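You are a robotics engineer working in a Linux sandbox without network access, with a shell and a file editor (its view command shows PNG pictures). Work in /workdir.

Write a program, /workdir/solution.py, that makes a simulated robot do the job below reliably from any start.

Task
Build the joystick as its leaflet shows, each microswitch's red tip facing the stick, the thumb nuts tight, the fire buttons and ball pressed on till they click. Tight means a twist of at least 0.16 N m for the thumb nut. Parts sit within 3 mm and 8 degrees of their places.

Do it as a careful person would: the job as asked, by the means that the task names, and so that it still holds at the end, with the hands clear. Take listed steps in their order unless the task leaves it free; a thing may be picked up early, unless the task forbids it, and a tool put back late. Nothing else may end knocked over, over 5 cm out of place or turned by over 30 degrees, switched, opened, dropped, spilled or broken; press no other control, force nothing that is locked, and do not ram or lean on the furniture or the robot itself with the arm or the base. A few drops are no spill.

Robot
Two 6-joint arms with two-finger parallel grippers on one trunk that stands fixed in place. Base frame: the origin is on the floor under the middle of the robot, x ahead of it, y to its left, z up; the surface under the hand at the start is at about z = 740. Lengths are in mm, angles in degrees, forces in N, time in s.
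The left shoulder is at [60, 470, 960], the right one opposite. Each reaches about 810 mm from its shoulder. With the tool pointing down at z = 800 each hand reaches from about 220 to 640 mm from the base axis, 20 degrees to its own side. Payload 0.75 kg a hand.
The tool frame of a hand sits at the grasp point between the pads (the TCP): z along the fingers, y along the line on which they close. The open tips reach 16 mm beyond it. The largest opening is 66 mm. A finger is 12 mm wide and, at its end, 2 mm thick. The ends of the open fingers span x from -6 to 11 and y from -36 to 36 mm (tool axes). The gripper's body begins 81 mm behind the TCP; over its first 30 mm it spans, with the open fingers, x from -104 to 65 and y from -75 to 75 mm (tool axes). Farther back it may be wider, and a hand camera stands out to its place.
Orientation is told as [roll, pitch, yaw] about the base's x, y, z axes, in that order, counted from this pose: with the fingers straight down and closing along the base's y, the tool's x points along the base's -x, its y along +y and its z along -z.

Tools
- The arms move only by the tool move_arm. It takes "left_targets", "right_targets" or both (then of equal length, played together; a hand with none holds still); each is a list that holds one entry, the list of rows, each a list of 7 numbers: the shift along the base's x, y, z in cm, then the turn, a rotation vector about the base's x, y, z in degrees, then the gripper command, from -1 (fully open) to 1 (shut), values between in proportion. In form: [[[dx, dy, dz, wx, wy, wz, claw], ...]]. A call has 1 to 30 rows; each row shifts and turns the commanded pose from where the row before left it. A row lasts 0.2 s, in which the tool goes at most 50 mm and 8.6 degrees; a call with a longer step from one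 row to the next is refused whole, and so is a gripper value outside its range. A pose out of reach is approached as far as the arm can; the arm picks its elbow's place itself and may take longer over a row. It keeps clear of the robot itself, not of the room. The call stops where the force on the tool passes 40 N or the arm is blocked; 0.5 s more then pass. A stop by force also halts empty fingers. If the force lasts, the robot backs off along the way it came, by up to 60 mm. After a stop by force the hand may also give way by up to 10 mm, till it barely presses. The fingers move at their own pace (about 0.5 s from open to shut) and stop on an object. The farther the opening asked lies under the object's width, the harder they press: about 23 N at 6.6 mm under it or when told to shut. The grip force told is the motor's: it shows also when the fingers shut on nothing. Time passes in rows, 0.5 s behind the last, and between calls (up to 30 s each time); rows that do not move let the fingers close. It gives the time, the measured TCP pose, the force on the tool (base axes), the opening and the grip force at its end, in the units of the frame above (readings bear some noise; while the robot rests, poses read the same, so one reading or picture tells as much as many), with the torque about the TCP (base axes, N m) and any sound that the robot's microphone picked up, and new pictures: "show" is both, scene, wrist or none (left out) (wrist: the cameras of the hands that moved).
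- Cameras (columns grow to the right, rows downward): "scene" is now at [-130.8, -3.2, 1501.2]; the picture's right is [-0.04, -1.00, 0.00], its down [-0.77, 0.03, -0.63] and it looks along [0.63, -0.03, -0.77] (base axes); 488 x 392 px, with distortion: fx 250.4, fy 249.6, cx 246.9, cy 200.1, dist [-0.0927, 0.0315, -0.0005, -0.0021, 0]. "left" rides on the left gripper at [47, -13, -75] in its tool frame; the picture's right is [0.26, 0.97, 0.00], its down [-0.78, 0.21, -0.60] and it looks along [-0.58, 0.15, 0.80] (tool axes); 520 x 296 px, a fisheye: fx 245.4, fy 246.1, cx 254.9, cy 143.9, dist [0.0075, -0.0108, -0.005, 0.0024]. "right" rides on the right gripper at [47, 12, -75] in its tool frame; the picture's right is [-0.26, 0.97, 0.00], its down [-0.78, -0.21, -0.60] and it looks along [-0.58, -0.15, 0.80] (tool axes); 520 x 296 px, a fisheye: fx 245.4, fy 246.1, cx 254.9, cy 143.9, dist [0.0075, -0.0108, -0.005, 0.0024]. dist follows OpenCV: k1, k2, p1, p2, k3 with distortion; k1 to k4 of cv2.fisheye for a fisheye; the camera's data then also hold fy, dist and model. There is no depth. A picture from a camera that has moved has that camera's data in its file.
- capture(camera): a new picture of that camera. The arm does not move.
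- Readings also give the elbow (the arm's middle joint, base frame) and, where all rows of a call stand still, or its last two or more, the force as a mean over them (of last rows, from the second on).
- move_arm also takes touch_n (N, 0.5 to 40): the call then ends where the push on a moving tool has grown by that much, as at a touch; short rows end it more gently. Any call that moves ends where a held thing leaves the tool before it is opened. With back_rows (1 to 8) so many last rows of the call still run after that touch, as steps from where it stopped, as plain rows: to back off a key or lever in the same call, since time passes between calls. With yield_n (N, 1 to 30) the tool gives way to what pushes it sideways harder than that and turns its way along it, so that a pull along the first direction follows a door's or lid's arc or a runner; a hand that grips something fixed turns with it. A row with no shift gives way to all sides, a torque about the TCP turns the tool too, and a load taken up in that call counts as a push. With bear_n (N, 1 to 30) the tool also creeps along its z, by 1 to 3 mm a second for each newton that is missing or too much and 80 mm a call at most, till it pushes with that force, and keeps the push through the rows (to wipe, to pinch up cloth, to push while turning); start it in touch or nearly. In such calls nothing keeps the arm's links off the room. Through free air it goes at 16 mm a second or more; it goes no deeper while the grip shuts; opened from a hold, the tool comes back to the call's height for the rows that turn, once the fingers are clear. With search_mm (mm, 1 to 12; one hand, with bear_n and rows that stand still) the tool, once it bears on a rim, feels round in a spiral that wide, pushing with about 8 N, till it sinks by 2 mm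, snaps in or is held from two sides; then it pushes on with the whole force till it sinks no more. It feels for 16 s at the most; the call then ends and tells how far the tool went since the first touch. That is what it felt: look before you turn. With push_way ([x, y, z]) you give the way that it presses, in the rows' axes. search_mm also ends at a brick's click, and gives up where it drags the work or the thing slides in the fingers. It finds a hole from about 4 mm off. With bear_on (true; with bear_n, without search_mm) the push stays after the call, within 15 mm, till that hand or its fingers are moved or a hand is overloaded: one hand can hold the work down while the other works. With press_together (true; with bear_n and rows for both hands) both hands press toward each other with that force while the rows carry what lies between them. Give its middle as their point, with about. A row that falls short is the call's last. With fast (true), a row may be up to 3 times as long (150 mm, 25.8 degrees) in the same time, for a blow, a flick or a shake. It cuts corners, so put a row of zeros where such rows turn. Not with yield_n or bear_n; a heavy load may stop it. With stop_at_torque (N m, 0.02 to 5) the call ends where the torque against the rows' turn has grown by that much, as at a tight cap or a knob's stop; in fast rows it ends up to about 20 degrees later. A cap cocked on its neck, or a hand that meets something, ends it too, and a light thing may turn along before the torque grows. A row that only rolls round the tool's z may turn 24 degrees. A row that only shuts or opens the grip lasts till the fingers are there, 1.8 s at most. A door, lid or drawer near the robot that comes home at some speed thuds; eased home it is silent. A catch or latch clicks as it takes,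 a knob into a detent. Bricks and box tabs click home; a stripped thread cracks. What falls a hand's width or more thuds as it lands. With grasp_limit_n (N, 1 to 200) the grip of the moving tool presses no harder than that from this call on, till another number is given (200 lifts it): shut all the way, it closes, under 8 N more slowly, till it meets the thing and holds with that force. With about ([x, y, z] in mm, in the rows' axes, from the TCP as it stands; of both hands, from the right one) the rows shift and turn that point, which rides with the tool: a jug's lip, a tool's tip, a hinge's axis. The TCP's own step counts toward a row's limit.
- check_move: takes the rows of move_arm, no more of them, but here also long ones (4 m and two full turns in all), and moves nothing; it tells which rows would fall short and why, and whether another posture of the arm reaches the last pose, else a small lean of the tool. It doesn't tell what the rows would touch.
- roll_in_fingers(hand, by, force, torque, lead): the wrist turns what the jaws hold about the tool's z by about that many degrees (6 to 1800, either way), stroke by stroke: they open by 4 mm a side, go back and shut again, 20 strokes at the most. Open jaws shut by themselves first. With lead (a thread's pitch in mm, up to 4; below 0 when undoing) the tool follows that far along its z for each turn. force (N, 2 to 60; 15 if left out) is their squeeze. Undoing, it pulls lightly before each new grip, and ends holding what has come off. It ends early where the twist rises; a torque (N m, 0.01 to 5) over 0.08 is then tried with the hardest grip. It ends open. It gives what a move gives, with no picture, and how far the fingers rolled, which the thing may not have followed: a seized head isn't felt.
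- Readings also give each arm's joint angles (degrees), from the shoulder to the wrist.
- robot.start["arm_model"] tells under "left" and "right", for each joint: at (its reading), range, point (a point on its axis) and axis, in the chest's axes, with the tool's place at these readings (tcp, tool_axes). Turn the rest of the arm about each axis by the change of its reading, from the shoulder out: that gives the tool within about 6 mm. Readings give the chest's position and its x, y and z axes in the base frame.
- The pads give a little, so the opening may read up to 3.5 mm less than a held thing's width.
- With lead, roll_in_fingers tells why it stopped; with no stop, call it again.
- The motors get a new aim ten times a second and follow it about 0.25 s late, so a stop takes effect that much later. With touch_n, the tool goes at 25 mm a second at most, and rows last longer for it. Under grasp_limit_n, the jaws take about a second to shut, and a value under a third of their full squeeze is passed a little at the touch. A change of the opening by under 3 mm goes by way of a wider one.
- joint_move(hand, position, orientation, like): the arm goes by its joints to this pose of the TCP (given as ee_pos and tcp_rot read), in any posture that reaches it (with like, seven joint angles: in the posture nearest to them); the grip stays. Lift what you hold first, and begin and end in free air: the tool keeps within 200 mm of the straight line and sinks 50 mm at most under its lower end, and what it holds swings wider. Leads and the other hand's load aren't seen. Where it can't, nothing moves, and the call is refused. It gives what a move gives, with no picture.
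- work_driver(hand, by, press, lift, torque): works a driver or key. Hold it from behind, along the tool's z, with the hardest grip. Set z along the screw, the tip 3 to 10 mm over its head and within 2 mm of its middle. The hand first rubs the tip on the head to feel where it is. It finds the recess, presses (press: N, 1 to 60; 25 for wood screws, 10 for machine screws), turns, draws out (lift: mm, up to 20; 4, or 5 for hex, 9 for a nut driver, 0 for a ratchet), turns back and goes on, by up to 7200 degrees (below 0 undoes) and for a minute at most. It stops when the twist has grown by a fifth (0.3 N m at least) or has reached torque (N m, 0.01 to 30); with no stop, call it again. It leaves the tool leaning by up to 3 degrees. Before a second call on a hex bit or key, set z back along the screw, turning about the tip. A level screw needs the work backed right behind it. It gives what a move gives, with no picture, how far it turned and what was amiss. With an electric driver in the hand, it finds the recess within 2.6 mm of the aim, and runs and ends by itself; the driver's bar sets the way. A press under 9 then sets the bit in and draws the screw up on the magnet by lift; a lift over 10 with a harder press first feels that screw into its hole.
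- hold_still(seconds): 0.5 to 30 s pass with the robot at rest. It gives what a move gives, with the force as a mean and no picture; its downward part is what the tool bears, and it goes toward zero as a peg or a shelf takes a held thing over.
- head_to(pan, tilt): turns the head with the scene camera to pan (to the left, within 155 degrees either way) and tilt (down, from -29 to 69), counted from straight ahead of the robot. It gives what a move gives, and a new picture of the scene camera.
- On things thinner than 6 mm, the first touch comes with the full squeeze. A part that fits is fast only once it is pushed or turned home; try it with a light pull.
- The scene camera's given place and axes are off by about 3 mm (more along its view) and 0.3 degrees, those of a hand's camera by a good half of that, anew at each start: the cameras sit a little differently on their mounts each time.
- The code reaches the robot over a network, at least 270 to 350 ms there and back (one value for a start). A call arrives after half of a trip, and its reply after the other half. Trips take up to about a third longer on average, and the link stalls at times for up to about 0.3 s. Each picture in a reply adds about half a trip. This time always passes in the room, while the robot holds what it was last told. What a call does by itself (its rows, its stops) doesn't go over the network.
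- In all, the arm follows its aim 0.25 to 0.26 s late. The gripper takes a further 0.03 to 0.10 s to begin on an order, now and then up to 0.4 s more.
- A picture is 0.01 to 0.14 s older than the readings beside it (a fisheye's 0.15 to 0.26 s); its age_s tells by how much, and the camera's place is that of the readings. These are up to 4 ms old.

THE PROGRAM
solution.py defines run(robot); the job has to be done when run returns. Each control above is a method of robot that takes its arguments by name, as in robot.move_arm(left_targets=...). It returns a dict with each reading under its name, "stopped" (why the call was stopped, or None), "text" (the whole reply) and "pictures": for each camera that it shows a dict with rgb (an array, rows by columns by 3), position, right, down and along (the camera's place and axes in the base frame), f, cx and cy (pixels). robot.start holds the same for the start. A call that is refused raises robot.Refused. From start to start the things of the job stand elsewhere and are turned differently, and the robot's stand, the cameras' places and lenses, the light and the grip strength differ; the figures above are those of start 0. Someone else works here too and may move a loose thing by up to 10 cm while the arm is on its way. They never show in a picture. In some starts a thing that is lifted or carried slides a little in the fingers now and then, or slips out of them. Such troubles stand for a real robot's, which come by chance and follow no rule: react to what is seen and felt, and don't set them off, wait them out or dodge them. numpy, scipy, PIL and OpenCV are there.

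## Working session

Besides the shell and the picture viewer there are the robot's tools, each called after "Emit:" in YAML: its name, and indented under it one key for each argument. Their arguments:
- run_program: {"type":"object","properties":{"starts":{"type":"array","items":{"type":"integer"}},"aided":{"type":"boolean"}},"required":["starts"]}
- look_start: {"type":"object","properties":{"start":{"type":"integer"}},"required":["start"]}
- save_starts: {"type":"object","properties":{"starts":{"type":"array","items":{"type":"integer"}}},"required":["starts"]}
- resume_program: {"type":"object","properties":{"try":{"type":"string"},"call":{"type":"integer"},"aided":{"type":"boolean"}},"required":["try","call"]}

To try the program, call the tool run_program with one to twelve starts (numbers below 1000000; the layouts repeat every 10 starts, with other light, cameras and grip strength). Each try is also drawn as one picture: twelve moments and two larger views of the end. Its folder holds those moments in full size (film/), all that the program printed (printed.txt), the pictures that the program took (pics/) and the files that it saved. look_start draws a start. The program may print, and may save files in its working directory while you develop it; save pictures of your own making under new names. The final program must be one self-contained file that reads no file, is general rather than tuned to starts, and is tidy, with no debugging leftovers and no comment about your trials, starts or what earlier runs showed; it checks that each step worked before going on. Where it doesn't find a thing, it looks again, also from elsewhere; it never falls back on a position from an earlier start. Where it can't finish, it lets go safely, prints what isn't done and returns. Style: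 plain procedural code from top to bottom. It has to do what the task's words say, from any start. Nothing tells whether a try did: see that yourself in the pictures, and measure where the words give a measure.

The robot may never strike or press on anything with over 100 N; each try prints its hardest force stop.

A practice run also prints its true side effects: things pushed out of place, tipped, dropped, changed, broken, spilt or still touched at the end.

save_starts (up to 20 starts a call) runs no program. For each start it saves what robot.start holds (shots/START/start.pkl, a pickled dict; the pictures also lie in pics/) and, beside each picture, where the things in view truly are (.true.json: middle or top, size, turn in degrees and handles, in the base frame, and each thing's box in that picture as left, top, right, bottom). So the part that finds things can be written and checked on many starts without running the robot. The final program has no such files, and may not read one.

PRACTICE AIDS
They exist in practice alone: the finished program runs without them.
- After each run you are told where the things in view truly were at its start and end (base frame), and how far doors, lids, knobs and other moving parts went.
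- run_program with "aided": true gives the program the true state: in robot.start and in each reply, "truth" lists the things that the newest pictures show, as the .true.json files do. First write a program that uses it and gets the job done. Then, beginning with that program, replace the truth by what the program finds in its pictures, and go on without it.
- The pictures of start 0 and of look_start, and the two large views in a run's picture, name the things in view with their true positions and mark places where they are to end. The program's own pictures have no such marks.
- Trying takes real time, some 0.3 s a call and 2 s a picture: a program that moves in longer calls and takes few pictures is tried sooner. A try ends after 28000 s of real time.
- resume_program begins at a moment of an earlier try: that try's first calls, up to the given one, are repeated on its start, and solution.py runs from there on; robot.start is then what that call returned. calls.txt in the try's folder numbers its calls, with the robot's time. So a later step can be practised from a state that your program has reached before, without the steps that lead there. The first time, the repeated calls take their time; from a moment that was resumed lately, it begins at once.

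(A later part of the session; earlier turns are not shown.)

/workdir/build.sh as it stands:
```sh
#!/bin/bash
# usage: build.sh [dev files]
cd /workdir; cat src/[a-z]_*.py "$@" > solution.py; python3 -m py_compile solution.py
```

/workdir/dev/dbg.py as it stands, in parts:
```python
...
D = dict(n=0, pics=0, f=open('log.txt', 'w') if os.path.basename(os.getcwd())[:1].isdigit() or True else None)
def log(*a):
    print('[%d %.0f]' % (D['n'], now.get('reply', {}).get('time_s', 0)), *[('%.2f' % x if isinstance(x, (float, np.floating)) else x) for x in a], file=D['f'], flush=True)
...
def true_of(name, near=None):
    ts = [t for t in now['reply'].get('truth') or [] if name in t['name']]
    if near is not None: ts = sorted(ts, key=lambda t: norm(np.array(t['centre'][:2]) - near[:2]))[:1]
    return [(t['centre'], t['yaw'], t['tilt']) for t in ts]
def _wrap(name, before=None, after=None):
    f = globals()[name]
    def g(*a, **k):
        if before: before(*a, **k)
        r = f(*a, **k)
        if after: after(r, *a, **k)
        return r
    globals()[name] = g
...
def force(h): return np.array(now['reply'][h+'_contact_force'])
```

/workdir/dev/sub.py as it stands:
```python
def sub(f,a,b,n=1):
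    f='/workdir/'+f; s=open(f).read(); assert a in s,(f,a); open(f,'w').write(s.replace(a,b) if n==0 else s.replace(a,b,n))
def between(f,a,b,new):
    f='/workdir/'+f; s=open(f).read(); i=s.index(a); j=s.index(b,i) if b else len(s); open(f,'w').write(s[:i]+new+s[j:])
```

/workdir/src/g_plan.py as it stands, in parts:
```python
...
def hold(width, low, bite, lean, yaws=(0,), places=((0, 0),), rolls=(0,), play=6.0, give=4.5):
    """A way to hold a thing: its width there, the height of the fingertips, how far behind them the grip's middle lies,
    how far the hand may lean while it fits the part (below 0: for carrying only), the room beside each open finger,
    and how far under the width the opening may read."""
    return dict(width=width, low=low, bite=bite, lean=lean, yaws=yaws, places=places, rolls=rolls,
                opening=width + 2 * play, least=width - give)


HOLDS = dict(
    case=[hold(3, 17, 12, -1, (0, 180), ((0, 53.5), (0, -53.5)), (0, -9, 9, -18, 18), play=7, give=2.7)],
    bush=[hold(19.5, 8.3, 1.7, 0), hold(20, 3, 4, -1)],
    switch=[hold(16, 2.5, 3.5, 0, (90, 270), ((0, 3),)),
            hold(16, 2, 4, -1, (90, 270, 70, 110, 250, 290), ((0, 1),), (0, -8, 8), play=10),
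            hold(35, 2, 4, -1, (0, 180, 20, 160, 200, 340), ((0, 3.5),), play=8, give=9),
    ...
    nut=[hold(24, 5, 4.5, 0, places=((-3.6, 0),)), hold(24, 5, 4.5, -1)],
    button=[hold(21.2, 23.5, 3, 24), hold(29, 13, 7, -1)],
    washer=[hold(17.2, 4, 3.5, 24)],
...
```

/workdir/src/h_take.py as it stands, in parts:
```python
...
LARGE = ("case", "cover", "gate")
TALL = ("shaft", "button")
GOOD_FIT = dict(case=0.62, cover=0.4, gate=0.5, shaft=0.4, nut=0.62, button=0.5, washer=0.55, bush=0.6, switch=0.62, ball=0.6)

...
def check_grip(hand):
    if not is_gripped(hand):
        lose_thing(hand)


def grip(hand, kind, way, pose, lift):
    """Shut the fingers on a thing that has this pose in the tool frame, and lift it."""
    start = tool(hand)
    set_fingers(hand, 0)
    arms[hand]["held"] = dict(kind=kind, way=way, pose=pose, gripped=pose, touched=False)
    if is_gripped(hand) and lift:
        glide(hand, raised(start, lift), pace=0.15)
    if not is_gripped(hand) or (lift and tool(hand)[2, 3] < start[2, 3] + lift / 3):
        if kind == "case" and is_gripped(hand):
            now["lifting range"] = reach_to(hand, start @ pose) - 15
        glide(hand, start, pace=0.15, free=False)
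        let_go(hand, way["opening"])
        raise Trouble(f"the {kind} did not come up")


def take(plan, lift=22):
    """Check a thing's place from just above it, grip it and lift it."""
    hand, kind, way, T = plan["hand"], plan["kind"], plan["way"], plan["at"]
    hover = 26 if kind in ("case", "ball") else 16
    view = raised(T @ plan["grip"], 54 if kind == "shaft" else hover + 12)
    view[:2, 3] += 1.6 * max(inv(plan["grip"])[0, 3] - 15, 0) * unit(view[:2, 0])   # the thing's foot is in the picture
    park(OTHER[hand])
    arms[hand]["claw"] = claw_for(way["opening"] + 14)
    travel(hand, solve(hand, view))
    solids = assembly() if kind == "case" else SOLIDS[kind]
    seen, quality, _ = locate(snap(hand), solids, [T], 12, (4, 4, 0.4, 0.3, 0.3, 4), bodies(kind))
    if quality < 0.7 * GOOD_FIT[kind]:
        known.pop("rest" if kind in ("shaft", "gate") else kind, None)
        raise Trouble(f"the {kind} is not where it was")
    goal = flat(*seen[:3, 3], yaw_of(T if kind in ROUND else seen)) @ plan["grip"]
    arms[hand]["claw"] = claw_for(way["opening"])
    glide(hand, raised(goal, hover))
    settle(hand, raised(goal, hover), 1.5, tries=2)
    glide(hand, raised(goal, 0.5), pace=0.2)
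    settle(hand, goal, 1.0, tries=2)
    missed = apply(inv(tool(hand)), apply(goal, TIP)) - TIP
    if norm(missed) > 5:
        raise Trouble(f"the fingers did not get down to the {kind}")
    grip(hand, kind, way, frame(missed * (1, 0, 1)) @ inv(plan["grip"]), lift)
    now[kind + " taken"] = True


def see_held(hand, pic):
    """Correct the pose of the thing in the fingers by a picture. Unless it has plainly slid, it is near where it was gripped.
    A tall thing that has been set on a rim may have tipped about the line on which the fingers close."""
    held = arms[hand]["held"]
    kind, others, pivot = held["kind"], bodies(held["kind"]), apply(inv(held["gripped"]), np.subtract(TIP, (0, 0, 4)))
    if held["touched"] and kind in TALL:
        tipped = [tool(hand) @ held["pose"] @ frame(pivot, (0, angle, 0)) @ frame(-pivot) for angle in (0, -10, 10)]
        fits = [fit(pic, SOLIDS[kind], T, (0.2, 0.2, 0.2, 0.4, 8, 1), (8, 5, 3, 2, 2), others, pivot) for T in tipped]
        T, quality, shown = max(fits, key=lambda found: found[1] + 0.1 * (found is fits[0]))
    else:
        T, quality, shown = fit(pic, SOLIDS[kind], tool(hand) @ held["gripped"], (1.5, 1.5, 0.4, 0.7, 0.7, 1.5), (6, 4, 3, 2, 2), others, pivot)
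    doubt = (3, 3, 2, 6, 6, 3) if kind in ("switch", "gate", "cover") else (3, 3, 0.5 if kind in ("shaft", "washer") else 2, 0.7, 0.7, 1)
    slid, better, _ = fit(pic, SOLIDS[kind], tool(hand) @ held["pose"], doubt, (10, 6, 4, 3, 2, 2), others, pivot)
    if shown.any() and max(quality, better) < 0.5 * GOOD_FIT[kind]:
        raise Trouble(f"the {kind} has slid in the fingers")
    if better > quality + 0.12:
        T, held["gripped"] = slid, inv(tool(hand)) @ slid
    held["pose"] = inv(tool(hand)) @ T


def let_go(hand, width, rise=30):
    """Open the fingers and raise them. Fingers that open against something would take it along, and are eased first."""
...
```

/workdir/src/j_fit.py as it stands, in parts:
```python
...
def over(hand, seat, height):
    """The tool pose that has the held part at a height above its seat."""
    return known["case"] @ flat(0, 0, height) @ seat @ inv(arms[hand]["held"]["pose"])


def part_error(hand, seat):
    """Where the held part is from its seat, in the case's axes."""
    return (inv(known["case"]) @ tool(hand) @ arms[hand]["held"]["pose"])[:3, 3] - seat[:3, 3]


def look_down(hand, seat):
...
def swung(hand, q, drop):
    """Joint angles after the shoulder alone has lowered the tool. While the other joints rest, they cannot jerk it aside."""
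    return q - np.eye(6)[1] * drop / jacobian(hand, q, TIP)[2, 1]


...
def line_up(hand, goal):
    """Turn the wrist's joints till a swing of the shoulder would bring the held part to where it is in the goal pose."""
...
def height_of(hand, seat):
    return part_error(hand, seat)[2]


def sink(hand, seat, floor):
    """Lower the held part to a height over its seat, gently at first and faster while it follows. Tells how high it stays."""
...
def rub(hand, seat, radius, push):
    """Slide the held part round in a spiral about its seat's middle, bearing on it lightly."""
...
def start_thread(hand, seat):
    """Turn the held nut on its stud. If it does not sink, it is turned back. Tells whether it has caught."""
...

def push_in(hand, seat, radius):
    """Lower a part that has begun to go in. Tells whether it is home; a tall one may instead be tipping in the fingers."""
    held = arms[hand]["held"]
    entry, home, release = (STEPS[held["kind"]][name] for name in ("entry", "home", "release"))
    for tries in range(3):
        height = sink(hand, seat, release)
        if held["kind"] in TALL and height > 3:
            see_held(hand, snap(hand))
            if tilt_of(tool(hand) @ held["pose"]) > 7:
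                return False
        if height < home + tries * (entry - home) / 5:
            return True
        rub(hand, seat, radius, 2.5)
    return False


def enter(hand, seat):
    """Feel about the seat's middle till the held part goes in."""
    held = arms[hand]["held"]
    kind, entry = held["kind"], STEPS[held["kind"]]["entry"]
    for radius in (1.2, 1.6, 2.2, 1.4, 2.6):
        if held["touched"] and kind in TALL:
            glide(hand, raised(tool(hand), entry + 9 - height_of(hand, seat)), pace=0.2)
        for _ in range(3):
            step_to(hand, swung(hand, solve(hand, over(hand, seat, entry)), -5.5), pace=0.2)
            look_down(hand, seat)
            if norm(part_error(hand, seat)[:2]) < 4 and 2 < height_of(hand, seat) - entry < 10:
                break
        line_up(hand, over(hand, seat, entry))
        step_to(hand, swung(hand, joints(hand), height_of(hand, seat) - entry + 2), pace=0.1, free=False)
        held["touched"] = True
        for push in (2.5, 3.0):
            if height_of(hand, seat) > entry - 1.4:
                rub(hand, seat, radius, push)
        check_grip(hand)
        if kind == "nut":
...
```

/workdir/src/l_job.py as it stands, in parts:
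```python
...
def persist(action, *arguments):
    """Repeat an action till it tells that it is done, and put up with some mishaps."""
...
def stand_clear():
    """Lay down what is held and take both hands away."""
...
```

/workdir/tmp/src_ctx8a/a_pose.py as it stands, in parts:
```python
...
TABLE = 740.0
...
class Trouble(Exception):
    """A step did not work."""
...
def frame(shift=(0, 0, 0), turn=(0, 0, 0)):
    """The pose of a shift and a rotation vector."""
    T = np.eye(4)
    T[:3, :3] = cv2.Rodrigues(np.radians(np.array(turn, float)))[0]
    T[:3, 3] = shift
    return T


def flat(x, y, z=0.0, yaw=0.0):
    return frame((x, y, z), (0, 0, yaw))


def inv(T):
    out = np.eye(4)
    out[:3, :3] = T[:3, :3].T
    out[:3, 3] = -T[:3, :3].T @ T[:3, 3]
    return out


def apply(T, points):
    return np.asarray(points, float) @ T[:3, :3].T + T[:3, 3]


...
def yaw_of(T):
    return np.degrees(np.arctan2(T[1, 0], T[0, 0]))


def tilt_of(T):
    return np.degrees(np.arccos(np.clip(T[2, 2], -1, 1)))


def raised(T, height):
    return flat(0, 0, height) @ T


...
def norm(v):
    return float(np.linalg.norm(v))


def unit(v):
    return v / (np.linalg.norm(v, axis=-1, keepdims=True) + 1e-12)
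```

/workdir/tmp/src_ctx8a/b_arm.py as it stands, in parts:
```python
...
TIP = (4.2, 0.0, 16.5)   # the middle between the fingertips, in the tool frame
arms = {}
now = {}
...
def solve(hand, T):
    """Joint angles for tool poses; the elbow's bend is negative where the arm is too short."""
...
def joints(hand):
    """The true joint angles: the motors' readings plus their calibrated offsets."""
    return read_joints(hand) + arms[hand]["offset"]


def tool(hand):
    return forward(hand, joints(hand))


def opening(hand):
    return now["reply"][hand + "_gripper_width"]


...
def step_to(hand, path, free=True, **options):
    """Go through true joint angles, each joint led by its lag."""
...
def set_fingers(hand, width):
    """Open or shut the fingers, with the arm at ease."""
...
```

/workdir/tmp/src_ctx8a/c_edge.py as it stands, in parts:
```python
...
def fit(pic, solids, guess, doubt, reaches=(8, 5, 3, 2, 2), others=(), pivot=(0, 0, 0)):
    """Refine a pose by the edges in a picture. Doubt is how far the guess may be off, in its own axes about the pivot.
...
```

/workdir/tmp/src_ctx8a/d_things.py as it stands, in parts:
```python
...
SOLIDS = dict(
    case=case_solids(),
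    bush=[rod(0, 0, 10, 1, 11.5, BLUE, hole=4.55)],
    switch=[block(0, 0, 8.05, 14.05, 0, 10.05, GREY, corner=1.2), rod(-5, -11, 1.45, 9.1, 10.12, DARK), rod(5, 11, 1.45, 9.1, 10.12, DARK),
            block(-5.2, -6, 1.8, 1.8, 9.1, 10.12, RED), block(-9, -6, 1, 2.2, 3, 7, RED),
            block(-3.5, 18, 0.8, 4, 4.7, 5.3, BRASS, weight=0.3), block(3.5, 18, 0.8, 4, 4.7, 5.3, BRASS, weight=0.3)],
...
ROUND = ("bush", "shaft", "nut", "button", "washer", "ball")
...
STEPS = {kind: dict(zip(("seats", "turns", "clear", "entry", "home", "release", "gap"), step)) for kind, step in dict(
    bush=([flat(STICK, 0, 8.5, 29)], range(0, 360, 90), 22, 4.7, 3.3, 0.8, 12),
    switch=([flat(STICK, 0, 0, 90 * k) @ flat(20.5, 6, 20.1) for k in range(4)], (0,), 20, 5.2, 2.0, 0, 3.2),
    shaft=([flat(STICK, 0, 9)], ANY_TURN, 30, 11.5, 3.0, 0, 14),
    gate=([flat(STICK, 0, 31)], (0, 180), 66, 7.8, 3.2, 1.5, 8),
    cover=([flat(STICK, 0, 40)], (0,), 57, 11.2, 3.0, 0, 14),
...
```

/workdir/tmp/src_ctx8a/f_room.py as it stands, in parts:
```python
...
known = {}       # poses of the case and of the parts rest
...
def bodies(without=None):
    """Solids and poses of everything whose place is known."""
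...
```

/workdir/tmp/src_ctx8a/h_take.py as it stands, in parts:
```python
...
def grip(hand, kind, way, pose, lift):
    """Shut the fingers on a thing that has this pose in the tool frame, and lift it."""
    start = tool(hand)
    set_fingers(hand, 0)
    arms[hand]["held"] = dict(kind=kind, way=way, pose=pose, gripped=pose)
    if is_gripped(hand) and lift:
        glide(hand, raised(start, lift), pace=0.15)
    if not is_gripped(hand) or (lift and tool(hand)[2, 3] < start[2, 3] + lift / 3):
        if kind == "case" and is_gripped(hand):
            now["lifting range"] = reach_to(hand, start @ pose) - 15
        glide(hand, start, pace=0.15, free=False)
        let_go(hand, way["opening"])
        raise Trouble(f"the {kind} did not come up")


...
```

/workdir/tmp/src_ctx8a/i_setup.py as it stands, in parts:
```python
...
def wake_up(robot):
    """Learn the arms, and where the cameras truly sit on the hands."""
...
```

```bash
cd /workdir && cat src/f_room.py src/i_setup.py
```

```text
# ------------------------------------------------------------------------- the table and moving over it

AREA = ((215.0, -620.0), (520.0, 1240.0))   # corner and size of the part of the table that is searched
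KEEP_OUT = [block(40, 0, 145, 700, TABLE, 828, DARK), block(840, 0, 100, 900, TABLE, 1100, DARK)]   # the robot's stand, the leaflets
LOW_THINGS, TALL_THINGS = 34.0, 90.0
known = {}       # poses of the case and of the parts rest
built = []       # kinds and seats of the parts that are in the case
sightings = []   # views of the large things, for calibrating the joints


def is_built(kind):
    return any(kind == other for other, _ in built)


def assembly():
    """The solids of the case and of what is built into it, as far as they can show."""
    solids = SOLIDS["case"] + [s for kind, seat in built for s in moved(SOLIDS[kind], seat)]
    return [s for s in solids if s["z"][1] > 39 or not is_built("cover")]


def bodies(without=None):
    """Solids and poses of everything whose place is known."""
    things = []
    if "case" in known and without != "case":
        things += [("case", known["case"])] + [(kind, known["case"] @ seat) for kind, seat in built]
    if "rest" in known:
        on_rest = [("gate", known["rest"]), ("shaft", known["rest"] @ SHAFT_ON_REST)]
        things += [("rest", known["rest"])] + [(kind, T) for kind, T in on_rest if kind != without and not now[kind + " taken"]]
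    return [(SOLIDS[kind], T) for kind, T in things]


def silhouette(pic, view, points):
    """The cells of a top view that a thing with these outer points covers."""
    eye = pic["pose"][:3, 3]
    shadow = eye[:2] + (points[:, :2] - eye[:2]) * (TABLE + 6 - eye[2]) / (points[:, 2:] - eye[2])
    outline = cv2.convexHull(((shadow - view["corner"]) / view["cell"])[:, ::-1].round().astype(np.int32))
    return cv2.fillConvexPoly(np.zeros(view["seen"].shape, np.uint8), outline, 1)


def map_room():
    now["room"] = np.minimum(cv2.distanceTransform((~now["clutter"]).astype(np.uint8), cv2.DIST_L2, 5), 500) * now["view"]["cell"]


def covered(points, margin):
    """The cells of the head camera's map that lie within a margin of a thing."""
    size = 2 * int(margin / now["view"]["cell"]) + 1
    return cv2.dilate(silhouette(now["scene"], now["view"], points), np.ones((size, size), np.uint8)) > 0


def explain(points):
    """Take a thing off the map of the clutter, with the slivers that it leaves there."""
    near = covered(points, 10)
    count, patches = cv2.connectedComponents(now["clutter"].astype(np.uint8))
    inside, whole = (np.bincount(cells, minlength=count) for cells in (patches[near], patches.ravel()))
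    now["clutter"] &= ~(near | (inside > 0.6 * whole)[patches] & covered(points, 24))
    map_room()


def trim_map(pic, T):
    """Take off the map what a picture from above shows to be bare table about a pose: the head camera cannot see behind things."""
    view = top_view(pic, *AREA, now["view"]["cell"])
    unsure = cv2.dilate((view["masks"]["any"] | ~view["seen"]).astype(np.uint8), np.ones((5, 5), np.uint8)) > 0
    now["clutter"] &= unsure | ~covered(T[None, :3, 3], 90)
    map_room()


def room_at(points, without=None):
    """How far points are from everything but the table top."""
    view = now["view"]
    cells = np.clip(((points[..., :2] - view["corner"]) / view["cell"]).round().astype(int), 0, np.array(view["seen"].shape) - 1)
    top = TABLE + (LOW_THINGS if len(known) == 2 else TALL_THINGS)
    room = np.minimum(np.maximum(now["room"][cells[..., 0], cells[..., 1]], points[..., 2] - top), distance(KEEP_OUT, points))
    for solids, T in bodies(without):
        near = (np.abs(points - T[:3, 3]) < 150).all(-1)
        room[near] = np.minimum(room[near], distance(solids, apply(inv(T), points[near])))
    return room


def hand_points(width):
    """Points all over a hand whose fingers are that far apart: first those of the blades, then those of the bulky rest."""
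    blade = [(x, y, TIP[2] - d) for d in (0, 2, 4, 7, 10, 14, 19, 25, 32, 39, 46)
             for x in np.linspace(-1.1 - 0.3 * d, 9 + 0.2 * d, 5 if d < 20 else 4) for y in (0, 2 + 0.43 * d)]
    blades = np.vstack([(np.array(blade) + (0, width / 2, 0)) * (1, side, 1) for side in (-1, 1)])
    rail = [(x, y, z) for x, z in ((-36, -81), (0, -78), (34, -81), (34, -115), (-36, -115)) for y in np.linspace(-77, 77, 9)]
    cameras = [(x, y, z) for x, z in ((40, -62), (53, -69), (66, -81), (66, -111), (-60, -98), (-82, -98), (-108, -98), (-118, -140))
               for y in (-30, -10, 10, 30)]
    return blades, np.vstack([*finger_points(width, -1)[1:], *finger_points(width, 1)[1:], rail, cameras])


def spread(poses, points):
    return np.einsum("...ij,nj->...ni", poses[..., :3, :3], points) + poses[..., None, :3, 3]


def posture_cost(hand, q):
    """What speaks against a posture: a stretched elbow, a straight wrist, a joint near its limit."""
    spare = slack(hand, q)
    cost = (np.maximum(45 - q[..., 2], 0) / 12) ** 2 + (np.maximum(30 - q[..., 4], 0) / 9) ** 2 + (np.maximum(4.5 - spare[..., 1], 0) / 2) ** 2
    cost += np.maximum(np.abs(q[..., 3]) - 60, 0) / 40 + np.maximum(np.abs(q[..., 5]) - 150, 0) / 15
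    return np.where((spare > (4, 0.3, 4, 4, 4, 3)).all(-1), cost, np.inf)


def pose_costs(hand, poses, width, wanted, least, without=None, extra=0.0):
    """The cost of each tool pose, by posture and by the room that the fingers have; the bulky parts need more."""
    cost = posture_cost(hand, solve(hand, poses)) + extra
    cost[cost > np.sort(cost, axis=None)[:700][-1]] = np.inf
    usable = np.isfinite(cost)
    blades, bulk = (spread(poses[usable], points) for points in hand_points(width))
    room = room_at(blades, without).min(-1, initial=np.inf)
    bulk_room = np.minimum(room_at(bulk, without), bulk[..., 2] - TABLE).min(-1, initial=np.inf)
    cost[usable] += np.where((room < least) | (bulk_room < 3), np.inf,
                             3 * np.maximum((wanted - room) / (wanted - least), 0) ** 2 + (np.maximum(14 - bulk_room, 0) / 6) ** 2)
    return cost


def lifted(hand, q, height):
    """Joint angles for the same pose higher up, and nearer to the shoulder if need be."""
    T = raised(forward(hand, q), height)
    for _ in range(40):
        if solve(hand, T)[2] > min(q[2], 35) - 3:
            break
        T[:2, 3] += 3 * unit(arms[hand]["shoulder"] - T[:3, 3])[:2]
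    return solve(hand, T)


def route(hand, goal, margin):
    """Joint angles that lead to a goal, rising over what is in the way."""
    start, held = joints(hand), arms[hand]["held"]
    points = np.vstack([*hand_points(opening(hand)), *([apply(held["pose"], HULL[held["kind"]])] if held else [])])
    lowest = [spread(forward(hand, q), points)[:, 2].min() for q in (start, goal)]
    for level in np.arange(TABLE + 45, TABLE + 260, 15):
        ups = [[lifted(hand, q, h) for h in np.linspace(0, max(level - low, 0), 2 + int(max(level - low, 0) / 30))]
               for q, low in zip((start, goal), lowest)]
        X = spread(forward(hand, np.linspace(ups[0][-1], ups[1][-1], 30)), points)
        if np.minimum(room_at(X, held and held["kind"]), X[..., 2] - TABLE - 15).min() > margin:
            break
    return ups[0][1:] + ups[1][::-1]


def travel(hand, goal, margin=18.0):
    """Go to true joint angles. An arm that is stopped tries once more, higher and slower."""
    if not (step_to(hand, route(hand, goal, margin), pace=0.6 if arms[hand]["held"] else 1.0)
            or step_to(hand, route(hand, goal, margin + 15), pace=0.25)):
        raise Trouble(f"the {hand} arm was stopped on its way")


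def parking(hand):
    return solve(hand, flat(270, 490 * arms[hand]["side"], 930) @ FINGERS_DOWN)


def park(hand):
    if np.abs(joints(hand) - parking(hand)).max() > 9:
        travel(hand, parking(hand))


def read_table():
    """Map the table by the newest picture of the head camera. What is not where it was is no longer known."""
    now["scene"] = develop("scene")
    now["view"] = view = top_view(now["scene"], *AREA, 2.0)
    now["clutter"] = view["masks"]["any"].copy()
    for kind, T in list(known.items()):
        if now["clutter"][covered(apply(T, HULL[kind]), 0)].mean() < 0.65:
            now[kind + " was"] = known.pop(kind)
    outlines = [apply(T, hull_points(solids)) for solids, T in bodies() + [(KEEP_OUT[:1], np.eye(4))]]
    now["blobs"] = blobs_in(view) + blobs_in(view, np.any([covered(points, 6) for points in outlines], 0))
    for points in outlines:
        explain(points)


def survey():
    """Take both hands out of the view and map the table."""
    for hand in HANDS:
        park(hand)
    call("capture", camera="scene")
    read_table()


def look_at(hand, point, far=1.0, heading=None):
    """Put the hand's camera where it sees a point steeply from above, between the fingers, and take a picture."""
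    out = unit((np.array(point) - arms[hand]["shoulder"]) * (1, 1, 0))
    poses = np.array([frame(point, lean * np.cross(out, UP)) @ flat(0, 0, 0, yaw) @ FINGERS_DOWN @ frame(-far * np.array(spot))
                      for lean in (0, 12, 24, 36) for yaw in range(0, 360, 15) for spot in ((-35, 0, 95), (-85, 0, 100))])
    sight = unit(point - (poses @ arms[hand]["mount"])[:, :3, 3])
    cost = pose_costs(hand, poses, 66, 45, 20) + (np.degrees(np.arccos(-sight[:, 2])) / 25) ** 2
    cost += np.abs(solve(hand, poses) - joints(hand)).max(1) / 120
    if heading is not None:
        cost += np.abs(wrap(np.degrees(np.arctan2(-poses[:, 1, 0], -poses[:, 0, 0])) - heading)) / 10
    if not np.isfinite(cost.min()):
        raise Trouble("a place cannot be looked at")
    arms[hand]["claw"] = arms[hand]["claw"] if arms[hand]["held"] else -1.0
    travel(hand, solve(hand, poses[cost.argmin()]))
    return snap(hand)


def calibrate():
    """Find the joints' offsets that make all sightings of a thing agree, with the thing level at its height."""
    marks = list(dict.fromkeys(s["mark"] for s in sightings))

    def seen_at(s, offsets):
        return forward(s["hand"], s["joints"] + offsets[HANDS.index(s["hand"])]) @ arms[s["hand"]]["mount"] @ s["seen"]

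    def misfit(x):
        offsets, places = x[:12].reshape(2, 6), x[12:].reshape(-1, 3)
        rows = [x[:12] / np.tile([1.5, 2, 2, 2, 2, 4], 2)]
        for s in sightings:
            px, py, yaw = places[marks.index(s["mark"])]
            rows.append(s["weights"] @ six(inv(seen_at(s, offsets)) @ flat(px, py, s["height"], yaw)))
        return np.concatenate(rows)

    offsets = [arms[hand]["offset"] for hand in HANDS]
    first = [seen_at(next(s for s in sightings if s["mark"] == mark), offsets) for mark in marks]
    x = least_squares(misfit, np.concatenate(offsets + [(*T[:2, 3], yaw_of(T)) for T in first]), loss="soft_l1", f_scale=2, max_nfev=30).x
    for hand, offset in zip(HANDS, x[:12].reshape(2, 6)):
        arms[hand]["offset"] = offset
    return seen_at(sightings[-1], x[:12].reshape(2, 6))


def add_sighting(hand, pic, T, information, mark, height=TABLE):
    """Calibrate with one more view of a thing, and give its pose as it then appears."""
    scatter = np.linalg.inv(information / 9 + 1e-3 * np.eye(6)) + np.diag(np.square([0.7, 0.7, 0.7, 0.15, 0.15, 0.15]))
    sightings.append(dict(hand=hand, joints=pic["joints"], seen=inv(pic["pose"]) @ T, mark=mark, height=height,
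                          weights=np.linalg.cholesky(np.linalg.inv(scatter)).T))
    return calibrate()


# ------------------------------------------------------------------------------------- getting ready

def wake_up(robot):
    """Learn the arms, and where the cameras truly sit on the hands."""
    now.update({"robot": robot, "reply": robot.start, "case moves": 0, "clicks": 0, "shunned": [], "lifting range": LIFTING_RANGE,
                "gate taken": False, "shaft taken": False, "unchecked": None})
    for hand in HANDS:
        set_up_arm(hand)
        develop(hand)
    read_table()
    for hand in HANDS:
        travel(hand, solve(hand, flat(340, 230 * arms[hand]["side"], 890) @ FINGERS_DOWN))
        wide = snap(hand)
        set_fingers(hand, 26)
        fit_mount(hand, [wide, snap(hand)])
        park(hand)
    call("head_to", pan=0, tilt=52)


def get_bearings():
    """Map the table, and find the case and the parts rest anew if they are not where they were."""
    survey()
    if "case" not in known:
        now["case moves"] += 1
        known["case"] = find("case")
        if not sightings[1:]:
            nearest = nearest_hand(known["case"])
            study_case(nearest, (60, -60))
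            study_case(OTHER[nearest], (70, -70, 0))
        survey()
    if "rest" not in known and not now["gate taken"]:
        find("gate")
        survey()
    if "case" not in known:
        raise Trouble("the case is not where it was")


def clutter_near(poses, margin, solids=FOOTPRINT):
    """The clutter that lies within a margin of the case, or of other solids, at any of these poses."""
    cells = np.c_[np.argwhere(now["clutter"]) * now["view"]["cell"] + now["view"]["corner"], np.full(now["clutter"].sum(), TABLE + 5)]
    cells = cells[np.linalg.norm(cells - poses[0][:3, 3], axis=1) < 350]
    cells = cells[np.min([distance(solids, apply(inv(T), cells)) for T in poses], 0) < margin]
    return cells[:, :2] if len(cells) > 20 else cells[:0, :2]


def shift(kind, T, reserved=(), depth=0):
    """Carry a part to a free place, or else a neighbour that is in the hand's way. Gives the part's pose."""
    plan = plan_move(kind, T, *free_places(kind, free_seats(kind), reserved))
    if np.isfinite(plan["cost"]):
        take(plan)
        lay_down(plan["hand"], plan["to"])
        return plan["to"]
    back = unit(arms[nearest_hand(T)]["shoulder"][:2] - T[:2, 3])
    for margin in (35, 55, 80):
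        cells = clutter_near([flat(*length * back) @ T for length in (20, 50, 80)], margin, SOLIDS["bush"])
        if len(cells) and depth < 2:
            survey()
            clear_away(cells, [T, *reserved], depth + 1)
            return T
    now["shunned"].append(T[:2, 3])
    raise Trouble(f"there is no way to move the {kind}")


def clear_away(cells, reserved, depth=0):
    """Move the part that lies on some cells of the map to a free place."""
    def doubt(pair):
        blob, kind = pair
        return unlikeness(kind, blob) + max(np.linalg.norm(cells - blob["at"], axis=1).min() - 110 * (kind == "cover"), 0) + 8 * (kind == "cover")

    kinds = [kind for kind in LOOKS if kind not in ("case", "gate") and len(free_seats(kind))]
    for blob, kind in sorted(itertools.product(now["blobs"], kinds), key=doubt)[:3]:
        for guess in candidates(kind, now["scene"], [blob], blob["at"]):
            T = examine(nearest_hand(guess), kind, guess)
            if T is not None:
                explain(apply(T, HULL[kind]))
                shift(kind, T, reserved, depth)
                return
    raise Trouble("something unknown lies in the way")


def drags():
    """Straight ways over the table that bring the case nearer to a shoulder, so that it can be lifted: cost, hand and poses."""
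    for hand, angle in itertools.product(HANDS, range(0, 360, 10)):
        poses = [flat(*length * spin(2, angle)[:2, 0]) @ known["case"] for length in range(0, 200, 12)]
        ends = [i for i, T in enumerate(poses) if reach_to(hand, T) < min(now["lifting range"], reach_to(hand, poses[0]) - 10) - 35]
        if ends:
            poses = poses[:ends[0] + 1]
            things = bodies("case") + [(KEEP_OUT, np.eye(4))]
            room = min(distance(solids, apply(inv(at) @ T, HULL["case"])).min() for solids, at in things for T in poses[1:])
            cells = len(clutter_near(poses, 8))
            yield len(poses) / 6 + (cells > 0) * 3 + cells / 120 + 50 * (room < 8), hand, poses


def plan_drag(cost, hand, poses):
    """The best grip for dragging the case through poses."""
    way = HOLDS["case"][0]
    grips, turned, costs, _ = pick_options(hand, "case", poses[0], way)
    best = np.argsort(costs)[:40]
    total = pose_costs(hand, np.array(poses)[:, None] @ grips[best], way["opening"], 10, 3, "case", costs[best]).max(0)
    i = best[total.argmin()]
    return dict(cost=cost + total.min() / 3, hand=hand, kind="case", way=way, at=turned[i], grip=grips[i], poses=poses)


def drag_case(plan):
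    hand = plan["hand"]
    take(plan, lift=0)
    glide(hand, flat(*(plan["poses"][-1] - known.pop("case"))[:2, 3], 1) @ tool(hand), pace=0.12, free=False)
    let_go(hand, plan["way"]["opening"], 45)


def bring_case():
    """One move toward having the case where both hands reach it: clear its way, drag it or carry it. Tells whether it is there."""
    get_bearings()
    stations, costs = (np.array(column) for column in zip(*STATIONS))
    if min(max(norm((T - known["case"])[:2, 3]), abs(wrap(yaw_of(T) - yaw_of(known["case"])))) for T in stations) < (45 if built else 11):
        return True
    in_the_way = [clutter_near([T], 36) for T in stations]
    costs = costs + [4 * (len(cells) > 0) + len(cells) / 120 for cells in in_the_way]
    best, free = costs.argmin(), np.array([len(cells) == 0 for cells in in_the_way])
    lifters = [hand for hand in HANDS if reach_to(hand, known["case"]) < now["lifting range"]]
    plan = plan_move("case", known["case"], stations[free], costs[free], lifters, now["lifting range"])
    if free[best] and np.isfinite(plan["cost"]):
        take(plan)
        lay_down(plan["hand"], plan["to"])
        known["case"] = plan["to"]
        now["case moves"] += 1
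        return False
    drag = min((plan_drag(*way) for way in sorted(drags(), key=lambda way: way[0])[:8]), key=lambda plan: plan["cost"])
    poses = drag["poses"]
    on_the_way = clutter_near(poses, 8 if np.isfinite(drag["cost"]) else 70)
    if not free[best]:
        clear_away(in_the_way[best], [stations[best], *poses * (reach_to(drag["hand"], poses[0]) > now["lifting range"] - 55)])
    elif len(on_the_way):
        clear_away(on_the_way, [*poses, stations[best]])
    elif np.isfinite(drag["cost"]):
        drag_case(drag)
    else:
        raise Trouble("there is no way to move the case")
    return False


def get_ready():
    """Have the case where both hands reach it, and calibrate them there."""
    if not bring_case():
        return False
    for hand in HANDS:
        study_case(hand, (-90, 0, 90, 160))
    return True
```

```bash
cd /workdir && cp -r src tmp/src_ctx9a && cat > tmp/ed1.py <<'EOF'
import sys; sys.path.insert(0, '/workdir/dev')
from sub import *
sub('src/h_take.py', 'TALL = ("shaft", "button")\n', '')
sub('src/h_take.py', 'gripped=pose, touched=False)', 'gripped=pose)')
between('src/h_take.py', 'def see_held(hand, pic):', '    doubt = (3, 3, 2, 6, 6, 3)', '''def see_held(hand, pic):
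    """Correct the pose of the thing in the fingers by a picture. Unless it has plainly slid, it is near where it was gripped."""
    held = arms[hand]["held"]
    kind, others, pivot = held["kind"], bodies(held["kind"]), apply(inv(held["gripped"]), np.subtract(TIP, (0, 0, 4)))
    T, quality, shown = fit(pic, SOLIDS[kind], tool(hand) @ held["gripped"], (1.5, 1.5, 0.4, 0.7, 0.7, 1.5), (6, 4, 3, 2, 2), others, pivot)
''')
between('src/j_fit.py', 'def push_in(hand, seat, radius):', None, '''def push_in(hand, seat, radius):
    """Lower a part that has begun to go in. Tells whether it is home."""
    entry, home, release = (STEPS[arms[hand]["held"]["kind"]][name] for name in ("entry", "home", "release"))
    for tries in range(3):
        if sink(hand, seat, release) < home + tries * (entry - home) / 5:
            return True
        rub(hand, seat, radius, 2.5)
    return False


def enter(hand, seat):
    """Feel about the seat's middle till the held part goes in."""
    kind = arms[hand]["held"]["kind"]
    entry = STEPS[kind]["entry"]
    for radius in (1.2, 1.6, 2.2, 1.4, 2.6):
        for _ in range(3):
            step_to(hand, swung(hand, solve(hand, over(hand, seat, entry)), -5.5), pace=0.2)
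            look_down(hand, seat)
            if norm(part_error(hand, seat)[:2]) < 4 and 2 < height_of(hand, seat) - entry < 10:
                break
        line_up(hand, over(hand, seat, entry))
        step_to(hand, swung(hand, joints(hand), height_of(hand, seat) - entry + 2), pace=0.1, free=False)
        for push in (2.5, 3.0):
            if height_of(hand, seat) > entry - 1.4:
                rub(hand, seat, radius, push)
        check_grip(hand)
        if kind == "nut":
            if height_of(hand, seat) < entry - 0.4 and start_thread(hand, seat):
                return
        elif height_of(hand, seat) < entry - 1.1 and push_in(hand, seat, radius):
            return
    raise Trouble(f"the {kind} does not go in")


''')
sub('src/g_plan.py', 'button=[hold(21.2, 23.5, 3, 24), hold(29, 13, 7, -1)]', 'button=[hold(21.2, 21.7, 4, 8), hold(29, 13, 7, -1)]')
sub('src/h_take.py', '''def take(plan, lift=22):''', '''def find_flange(hand, way):
    """Narrow the fingers about a button's cap and set their tips on its flange, so that it cannot tip between them."""
    for _ in range(3):
        set_fingers(hand, way["width"] + 2)
        if opening(hand) < way["width"] + 4:
            break
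        let_go(hand, way["opening"], 3)
    step_to(hand, swung(hand, joints(hand), 6.5), pace=0.1, free=False)


def take(plan, lift=22):''')
sub('src/h_take.py', '''    goal = flat(*seen[:3, 3], yaw_of(T if kind in ROUND else seen)) @ plan["grip"]
''', '''    by_cap = way is HOLDS["button"][0]
    goal = raised(flat(*seen[:3, 3], yaw_of(T if kind in ROUND else seen)) @ plan["grip"], 3.5 * by_cap)
''')
sub('src/h_take.py', '''    missed = apply(inv(tool(hand)), apply(goal, TIP)) - TIP
    if norm(missed) > 5:
        raise Trouble(f"the fingers did not get down to the {kind}")
    grip(hand, kind, way, frame(missed * (1, 0, 1)) @ inv(plan["grip"]), lift)
''', '''    if norm(apply(tool(hand), TIP) - apply(goal, TIP)) > 5:
        raise Trouble(f"the fingers did not get down to the {kind}")
    if by_cap:
        find_flange(hand, way)
        goal = raised(goal, apply(tool(hand), TIP)[2] - apply(goal, TIP)[2])
    missed = apply(inv(tool(hand)), apply(goal, TIP)) - TIP
    grip(hand, kind, way, frame(missed * (1, 0, 1)) @ inv(plan["grip"]), lift)
''')
EOF
python3 tmp/ed1.py && cat dev/sim.py && tail -c 300 src/j_fit.py | cat -A | tail -5; head -3 src/k_finish.py
```

```text
"""sim.py first count : the planner on random layouts, with perfect arms and eyes"""
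import lib; from lib import *
from plan import state
import multiprocessing as mp, time, traceback, os
KEY=[block(0,0,9,9,0,11,GREY)]
S=dict(SOLIDS,key=KEY); H=dict(HULL,key=hull_points(KEY))
BOX=dict(case=(360,610,-100,170),cover=(590,655,-380,-95),rest=(480,635,115,345),bush=(330,645,-105,285),switch=(335,705,-50,520),washer=(335,680,-290,40),nut=(295,670,-410,110),button=(350,680,-450,195),ball=(295,475,-220,40))
def ring(k,T): return apply(T,H[k]*(1,1,0))*(1,1,0)
def gap(k,T,k2,T2):
    a,b=ring(k,T)[:,:2],cv2.convexHull(ring(k2,T2)[:,:2].astype(np.float32))
    if norm(T[:2,3]-T2[:2,3])>260: return 99
    a=cv2.convexHull(a.astype(np.float32)); 
    return min(min(-cv2.pointPolygonTest(q,tuple(map(float,p)),True) for p in r[:,0]) for q,r in ((a,b),(b,a)))
def layout(rng):
    W=[('key',flat(480+55*i,-318-80*j,TABLE,0)) for i in range(2) for j in range(rng.integers(0,2),3)] if rng.random()<.5 else []
    for k in ['rest','cover','case','bush']+['switch']*4+['washer','nut','button','nut','button','ball']:
        for _ in range(3000):
            x0,x1,y0,y1=BOX[k]; yaw=rng.uniform(-110,-55) if k=='rest' else rng.uniform(-20,20)+rng.choice([-90,90]) if k=='cover' else rng.uniform(0,360)
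            T=flat(rng.uniform(x0,x1),rng.uniform(y0,y1),TABLE+18*(k=='rest'),yaw)
            if k=='cover': T=T@flat(-18,0)
            if min(reach_to(h,T) for h in HANDS)<(730 if k not in('case','rest','cover') else 690) and all(gap(k,T,*w)>24 for w in W): break
        W.append((k,T))
        if k=='rest': W+=[('gate',T),('shaft',T@SHAFT_ON_REST)]
    return W
def one(seed,verbose=False):
    rng=np.random.default_rng(seed); state('038_start10',200); head=now['scene']; W=layout(rng); known.clear(); built.clear(); sightings[:]=[0,0]; L=[]
    now.update({'shunned':[],'lifting range':LIFTING_RANGE,'gate taken':False,'shaft taken':False,'unchecked':None}); [now.pop(k,0) for k in ('case was','rest was')]
    Q={}
    for h in HANDS: arms[h]['offset']=np.clip(rng.normal(size=6)*[1,1.3,1.3,1.3,1.3,2.5],-2.7,2.7); Q[h]=parking(h); arms[h]['held']=None
    def say(s):
        L.append(s)
        if verbose: print(s)
    def things(): return W+[(k,T@seat) for kk,T in W if kk=='case' for k,seat in built]
    def tv(pic,corner,size,cell):
        shape=np.round(np.array(size)/cell).astype(int); v=dict(corner=np.array(corner),cell=cell,seen=np.ones(shape,bool),pic=pic); m=np.zeros(shape,np.uint8)
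        if pic is not head:
            X,Y=np.indices(shape)*cell+np.reshape(corner,(2,1,1)); v['seen']=sample(pic['free'],project(pic,np.stack([X,Y,0*X+746],-1)))==255
        for k,T in things():
            if pic is head or norm(T[:2,3]-pic['pose'][:2,3])<330:
                for s in S[k]: m|=silhouette(pic,v,apply(T,hull_points([s])))
        v['masks']=dict(any=(cv2.dilate(m,np.ones((3,3) if pic is head else (1,1),np.uint8))>0)&v['seen']); return v
    def blobs(view,hidden=None):
        eye=view['pic']['pose'][:3,3]; out=[]
        for k,T in W:
            if k in LOOKS:
                z=T[2,3]+H[k][:,2].max()/2; u=LOOKS[k][0]
                out.append(dict(at=eye[:2]+(T[:2,3]-eye[:2])*(746-eye[2])/(z-eye[2]),yaw=yaw_of(T),looks=np.r_[np.log(u[:2]),u[2:]]))
        return out
    free={h:next(p['free'] for p in (pickle.load(open(f,'rb')) for f in sorted(glob.glob('/workdir/runs/038_start10/dbg/p0[01]*'))) if p['camera']==h and p['width']>60) for h in HANDS}
    cam=pickle.load(open('/workdir/runs/038_start10/dbg/p001.pkl','rb'))
    def dev(c): return head if c=='scene' else dict(cam,pose=forward(c,Q[c])@arms[c]['mount'],free=free[c])
    def nearest(k,T): return min((i for i,w in enumerate(W) if w[0]==k),key=lambda i:norm(W[i][1][:2,3]-T[:2,3]),default=None)
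    def examine_(hand,kind,guess,heading=None,sure=False):
        pic=look_at(hand,guess[:3,3]+10*UP,1.45 if kind in LARGE else 1.1,heading); i=nearest(kind,guess)
        if i is None or norm(W[i][1][:2,3]-guess[:2,3])>38: say('miss '+kind); return None
        if kind=='gate' and not now['gate taken']: known['rest']=W[i][1]
        trim_map(pic,W[i][1]); return W[i][1]
    def clear(hand,T,width,skip=None):
        P=apply(T,np.vstack(hand_points(width))); c=min((distance(S[k],apply(inv(M),P)).min(),k) for j,(k,M) in enumerate(W) if j!=skip)
        if c[0]<1: say('TOUCH %s %.0f'%c[::-1])
    def take_(plan,lift=22):
        i=nearest(plan['kind'],plan['at']); h=plan['hand']; T=plan['at']@plan['grip']; clear(h,T,plan['way']['opening'],i); Q[h]=solve(h,T)
        say('%s%s:%.0f'%('' if 'to' not in plan else 'move-' if lift else 'drag-',plan['kind'],plan['cost'])); W.pop(i); now[plan['kind']+' taken']=True
        arms[h]['held']=dict(kind=plan['kind'],way=plan['way'],pose=inv(plan['grip']))
    def down(hand,place):
        k=arms[hand]['held']['kind']; g=min((gap(k,place,*w),w[0]) for w in W); clear(hand,place@inv(arms[hand]['held']['pose']),arms[hand]['held']['way']['opening'])
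        if g[0]<3: say('ON %s %.0f'%g[::-1])
        verbose and print('@',place[:2,3].round(),[(kk,T[:2,3].round()) for kk,T in W if kk in ('case',g[1]) and g[0]<3]); W.append((k,place)); arms[hand]['held']=None
    def put(hand):
        held=arms[hand]['held']; turned,costs=seat_costs(hand,held['kind'],free_seats(held['kind']),inv(held['pose'])[None])
        built.append((held['kind'],turned[costs.argmin()])); arms[hand]['held']=None; now['unchecked']=dict(hand=hand)
    def glide_(hand,goal,**k): Q[hand]=solve(hand,goal)
    def let(hand,*a): down(hand,(lambda T:flat(*T[:2,3],TABLE,yaw_of(T)))(forward(hand,Q[hand])@arms[hand]['held']['pose']))
    for n,f in dict(top_view=tv,blobs_in=blobs,develop=dev,snap=dev,call=lambda *a,**k:0,joints=lambda h:Q[h],travel=lambda h,q,**k:Q.update({h:q}),examine=examine_,take=take_,lay_down=down,put_in=put,glide=glide_,let_go=let,
        bring_home=lambda h:now.update(unchecked=None),study_case=lambda *a:0,see_case=lambda *a:0,check_grip=lambda h:0,locate=lambda p,s,g,*a:(W[nearest('case',g[0])][1],1,0),print=lambda s:say('!'+s[17:])).items():
        REAL.setdefault(n,getattr(lib,n,print)); setattr(lib,n,f)
    try:
        persist(get_ready)
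        for kind in STEPS: persist(build_in,kind)
        ok=True
    except Trouble as t: say('FAIL %s'%t); ok=False
    except Exception: say('FAIL '+traceback.format_exc()[-400:]); ok=False
    if verbose:
        draw(W); k=L[-1].split()[-1][:-1] if L[-1][-1]=='.' else L[-1].split()[-1]
        for kk,T in W:
            if kk==k and not ok:
                for hand in HANDS:
                  for way in HOLDS[k]:
                    g,t,c,l=pick_options(hand,k,T,way); poses=(T@TURNS[k])[:,None]@g; okk=np.isfinite(posture_cost(hand,solve(hand,poses)))
                    if not okk.any(): continue
                    b,u=(spread(poses[okk],pts) for pts in hand_points(way['opening'])); room=room_at(b,k).min(-1,initial=99); br=np.minimum(room_at(u,k),u[...,2]-TABLE).min(-1,initial=99)
                    print(hand,T[:2,3],'reach %.0f'%reach_to(hand,T),'cost %.1f'%c.min(),'postures',okk.sum(),'blade ok',(room>1).sum(),'bulk ok',(br>3).sum(),'best bulk %.1f'%br.max(),'both',((room>1)&(br>3)).sum())
    for n,f in REAL.items(): setattr(lib,n,f)
    return seed,ok,L
REAL={}
def draw(W):
    im=np.where(now['clutter'],120,40).astype(np.uint8); im=cv2.cvtColor(cv2.resize(im,None,fx=2,fy=2,interpolation=0),cv2.COLOR_GRAY2BGR)
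    for k,T in W: cv2.polylines(im,[cv2.convexHull((ring(k,T)[:,:2]-AREA[0])[:,::-1].astype(np.int32))],True,(0,255,0))
    im=im[::-1,::-1].copy()
    for k,T in W: cv2.putText(im,k,(int(620-T[1,3]),int(735-T[0,3])),0,.4,(0,255,255))
    sheet([im],1)
if __name__=='__main__':
    if len(sys.argv)==2: one(int(sys.argv[1]),True); sys.exit()
    cv2.setNumThreads(1); t=time.time()
    with mp.Pool(os.cpu_count()) as p: R=p.map(one,range(int(sys.argv[1]),int(sys.argv[1])+int(sys.argv[2])),1)
    for s,ok,L in R:
        odd=[l for l in L if l[0] in '!FTOm' and l[:4]!='move']
        if odd: print(s,'|'.join(dict.fromkeys(odd))[:420])
    print('ok',sum(r[1] for r in R),'of',len(R),'moves %.1f'%np.mean([sum(l[:5] in('move-','drag-') for l in r[2]) for r in R]),'%.0fs'%(time.time()-t))
        elif height_of(hand, seat) < entry - 1.1 and push_in(hand, seat, radius):$
            return$
    raise Trouble(f"the {kind} does not go in")$
$
$
# ------------------------------------------------------------------------- bringing a part home

TIGHT = 0.19   # the twist, in N m, that a nut is tightened to
```

```bash
cd /workdir && cat > dev/e51.py <<'EOF'
_see_held = see_held
_line_up = line_up
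def see_held(hand, pic):
    _see_held(hand, pic); h = arms[hand]['held']; T = tool(hand) @ h['pose']
    log('HELD p%d' % pic['id'], h['kind'], 'tilt', tilt_of(T), 'foot', h['pose'][:3, 3], 'true', true_of(h['kind'], T[:3, 3]))
def line_up(hand, goal):
    h = arms[hand]['held']; h['n'] = h.get('n', 0) + 1
    if h['kind'] == 'button' and h['n'] == 1:
        rng = np.random.default_rng(int(now['reply']['time_s'] * 10))
        d = unit(tool(hand)[:2, 0]) * rng.choice([-1, 1]) * rng.uniform(2.2, 3.6); log('INJECT', d)
        known['case'] = flat(*d) @ known['case']; goal = flat(*d) @ goal
    _line_up(hand, goal)
_wrap('find_flange', lambda h, w: D.update(z0=apply(tool(h), TIP)[2]), lambda r, h, w: log('FLANGE went', D['z0'] - apply(tool(h), TIP)[2], 'at', apply(tool(h), TIP)[2] - TABLE, opening(h), force(h)))
def run(robot):
    try:
        wake_up(robot); persist(get_ready)
        persist(build_in, 'cover'); persist(build_in, 'button')
        stand_clear()
    except Exception: log(traceback.format_exc())
    log('END', [k for k, _ in built])
EOF
./build.sh dev/dbg.py dev/x2.py dev/e51.py; cd dev; cat lib.py | head -20; nproc; OMP_NUM_THREADS=1 timeout 550 python3 sim.py 0 40 | cut -c1-300 | tail -20
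```

```text
import glob,pickle,json,sys
for f in sorted(glob.glob('/workdir/src/[a-z]_*.py')): exec(compile(open(f).read(),f,'exec'))
np.set_printoptions(suppress=True,linewidth=220,precision=2)
class Fake: pass
def load_start(s):
    Fake.start=pickle.load(open(f'/workdir/shots/{s}/start.pkl','rb')); now.update(robot=Fake,reply=Fake.start)
    for h in HANDS: set_up_arm(h)
def truth(s): return json.load(open(f'/workdir/shots/{s}/pics/000_scene.true.json'))['things']
def overlay(p,items,s=2,g=.7,mask=True):
    im=(255*(p['rgb'][:,:,::-1]/255.)**g).astype(np.uint8); im=cv2.resize(im,None,fx=s,fy=s,interpolation=cv2.INTER_CUBIC)
    if mask: cv2.drawContours(im,cv2.findContours(cv2.resize(p['free'],None,fx=s,fy=s,interpolation=cv2.INTER_NEAREST),cv2.RETR_LIST,cv2.CHAIN_APPROX_NONE)[0],-1,(255,0,0),1)
    for k,(solids,T) in enumerate(items):
        e=visible_edges(p,solids,T,[it for j,it in enumerate(items) if j!=k],1.5)
        if e is None: continue
        for u in project(p,apply(T,e[0])): cv2.circle(im,tuple((((u+.5)*s-.5)*16).round().astype(int)),14,[(0,255,0),(255,0,255),(0,255,255),(255,255,0)][k%4],-1,cv2.LINE_AA,4)
    return im
def sheet(ims,c,path='/workdir/tmp/a.png'):
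    h=max(i.shape[0] for i in ims); w=max(i.shape[1] for i in ims); ims=[cv2.copyMakeBorder(i,0,h-i.shape[0],0,w-i.shape[1],0) for i in ims]
    while len(ims)%c: ims.append(ims[0]*0)
    cv2.imwrite(path,np.vstack([np.hstack(ims[i:i+c]) for i in range(0,len(ims),c)]))
2
ok 40 of 40 moves 4.1 202s
```

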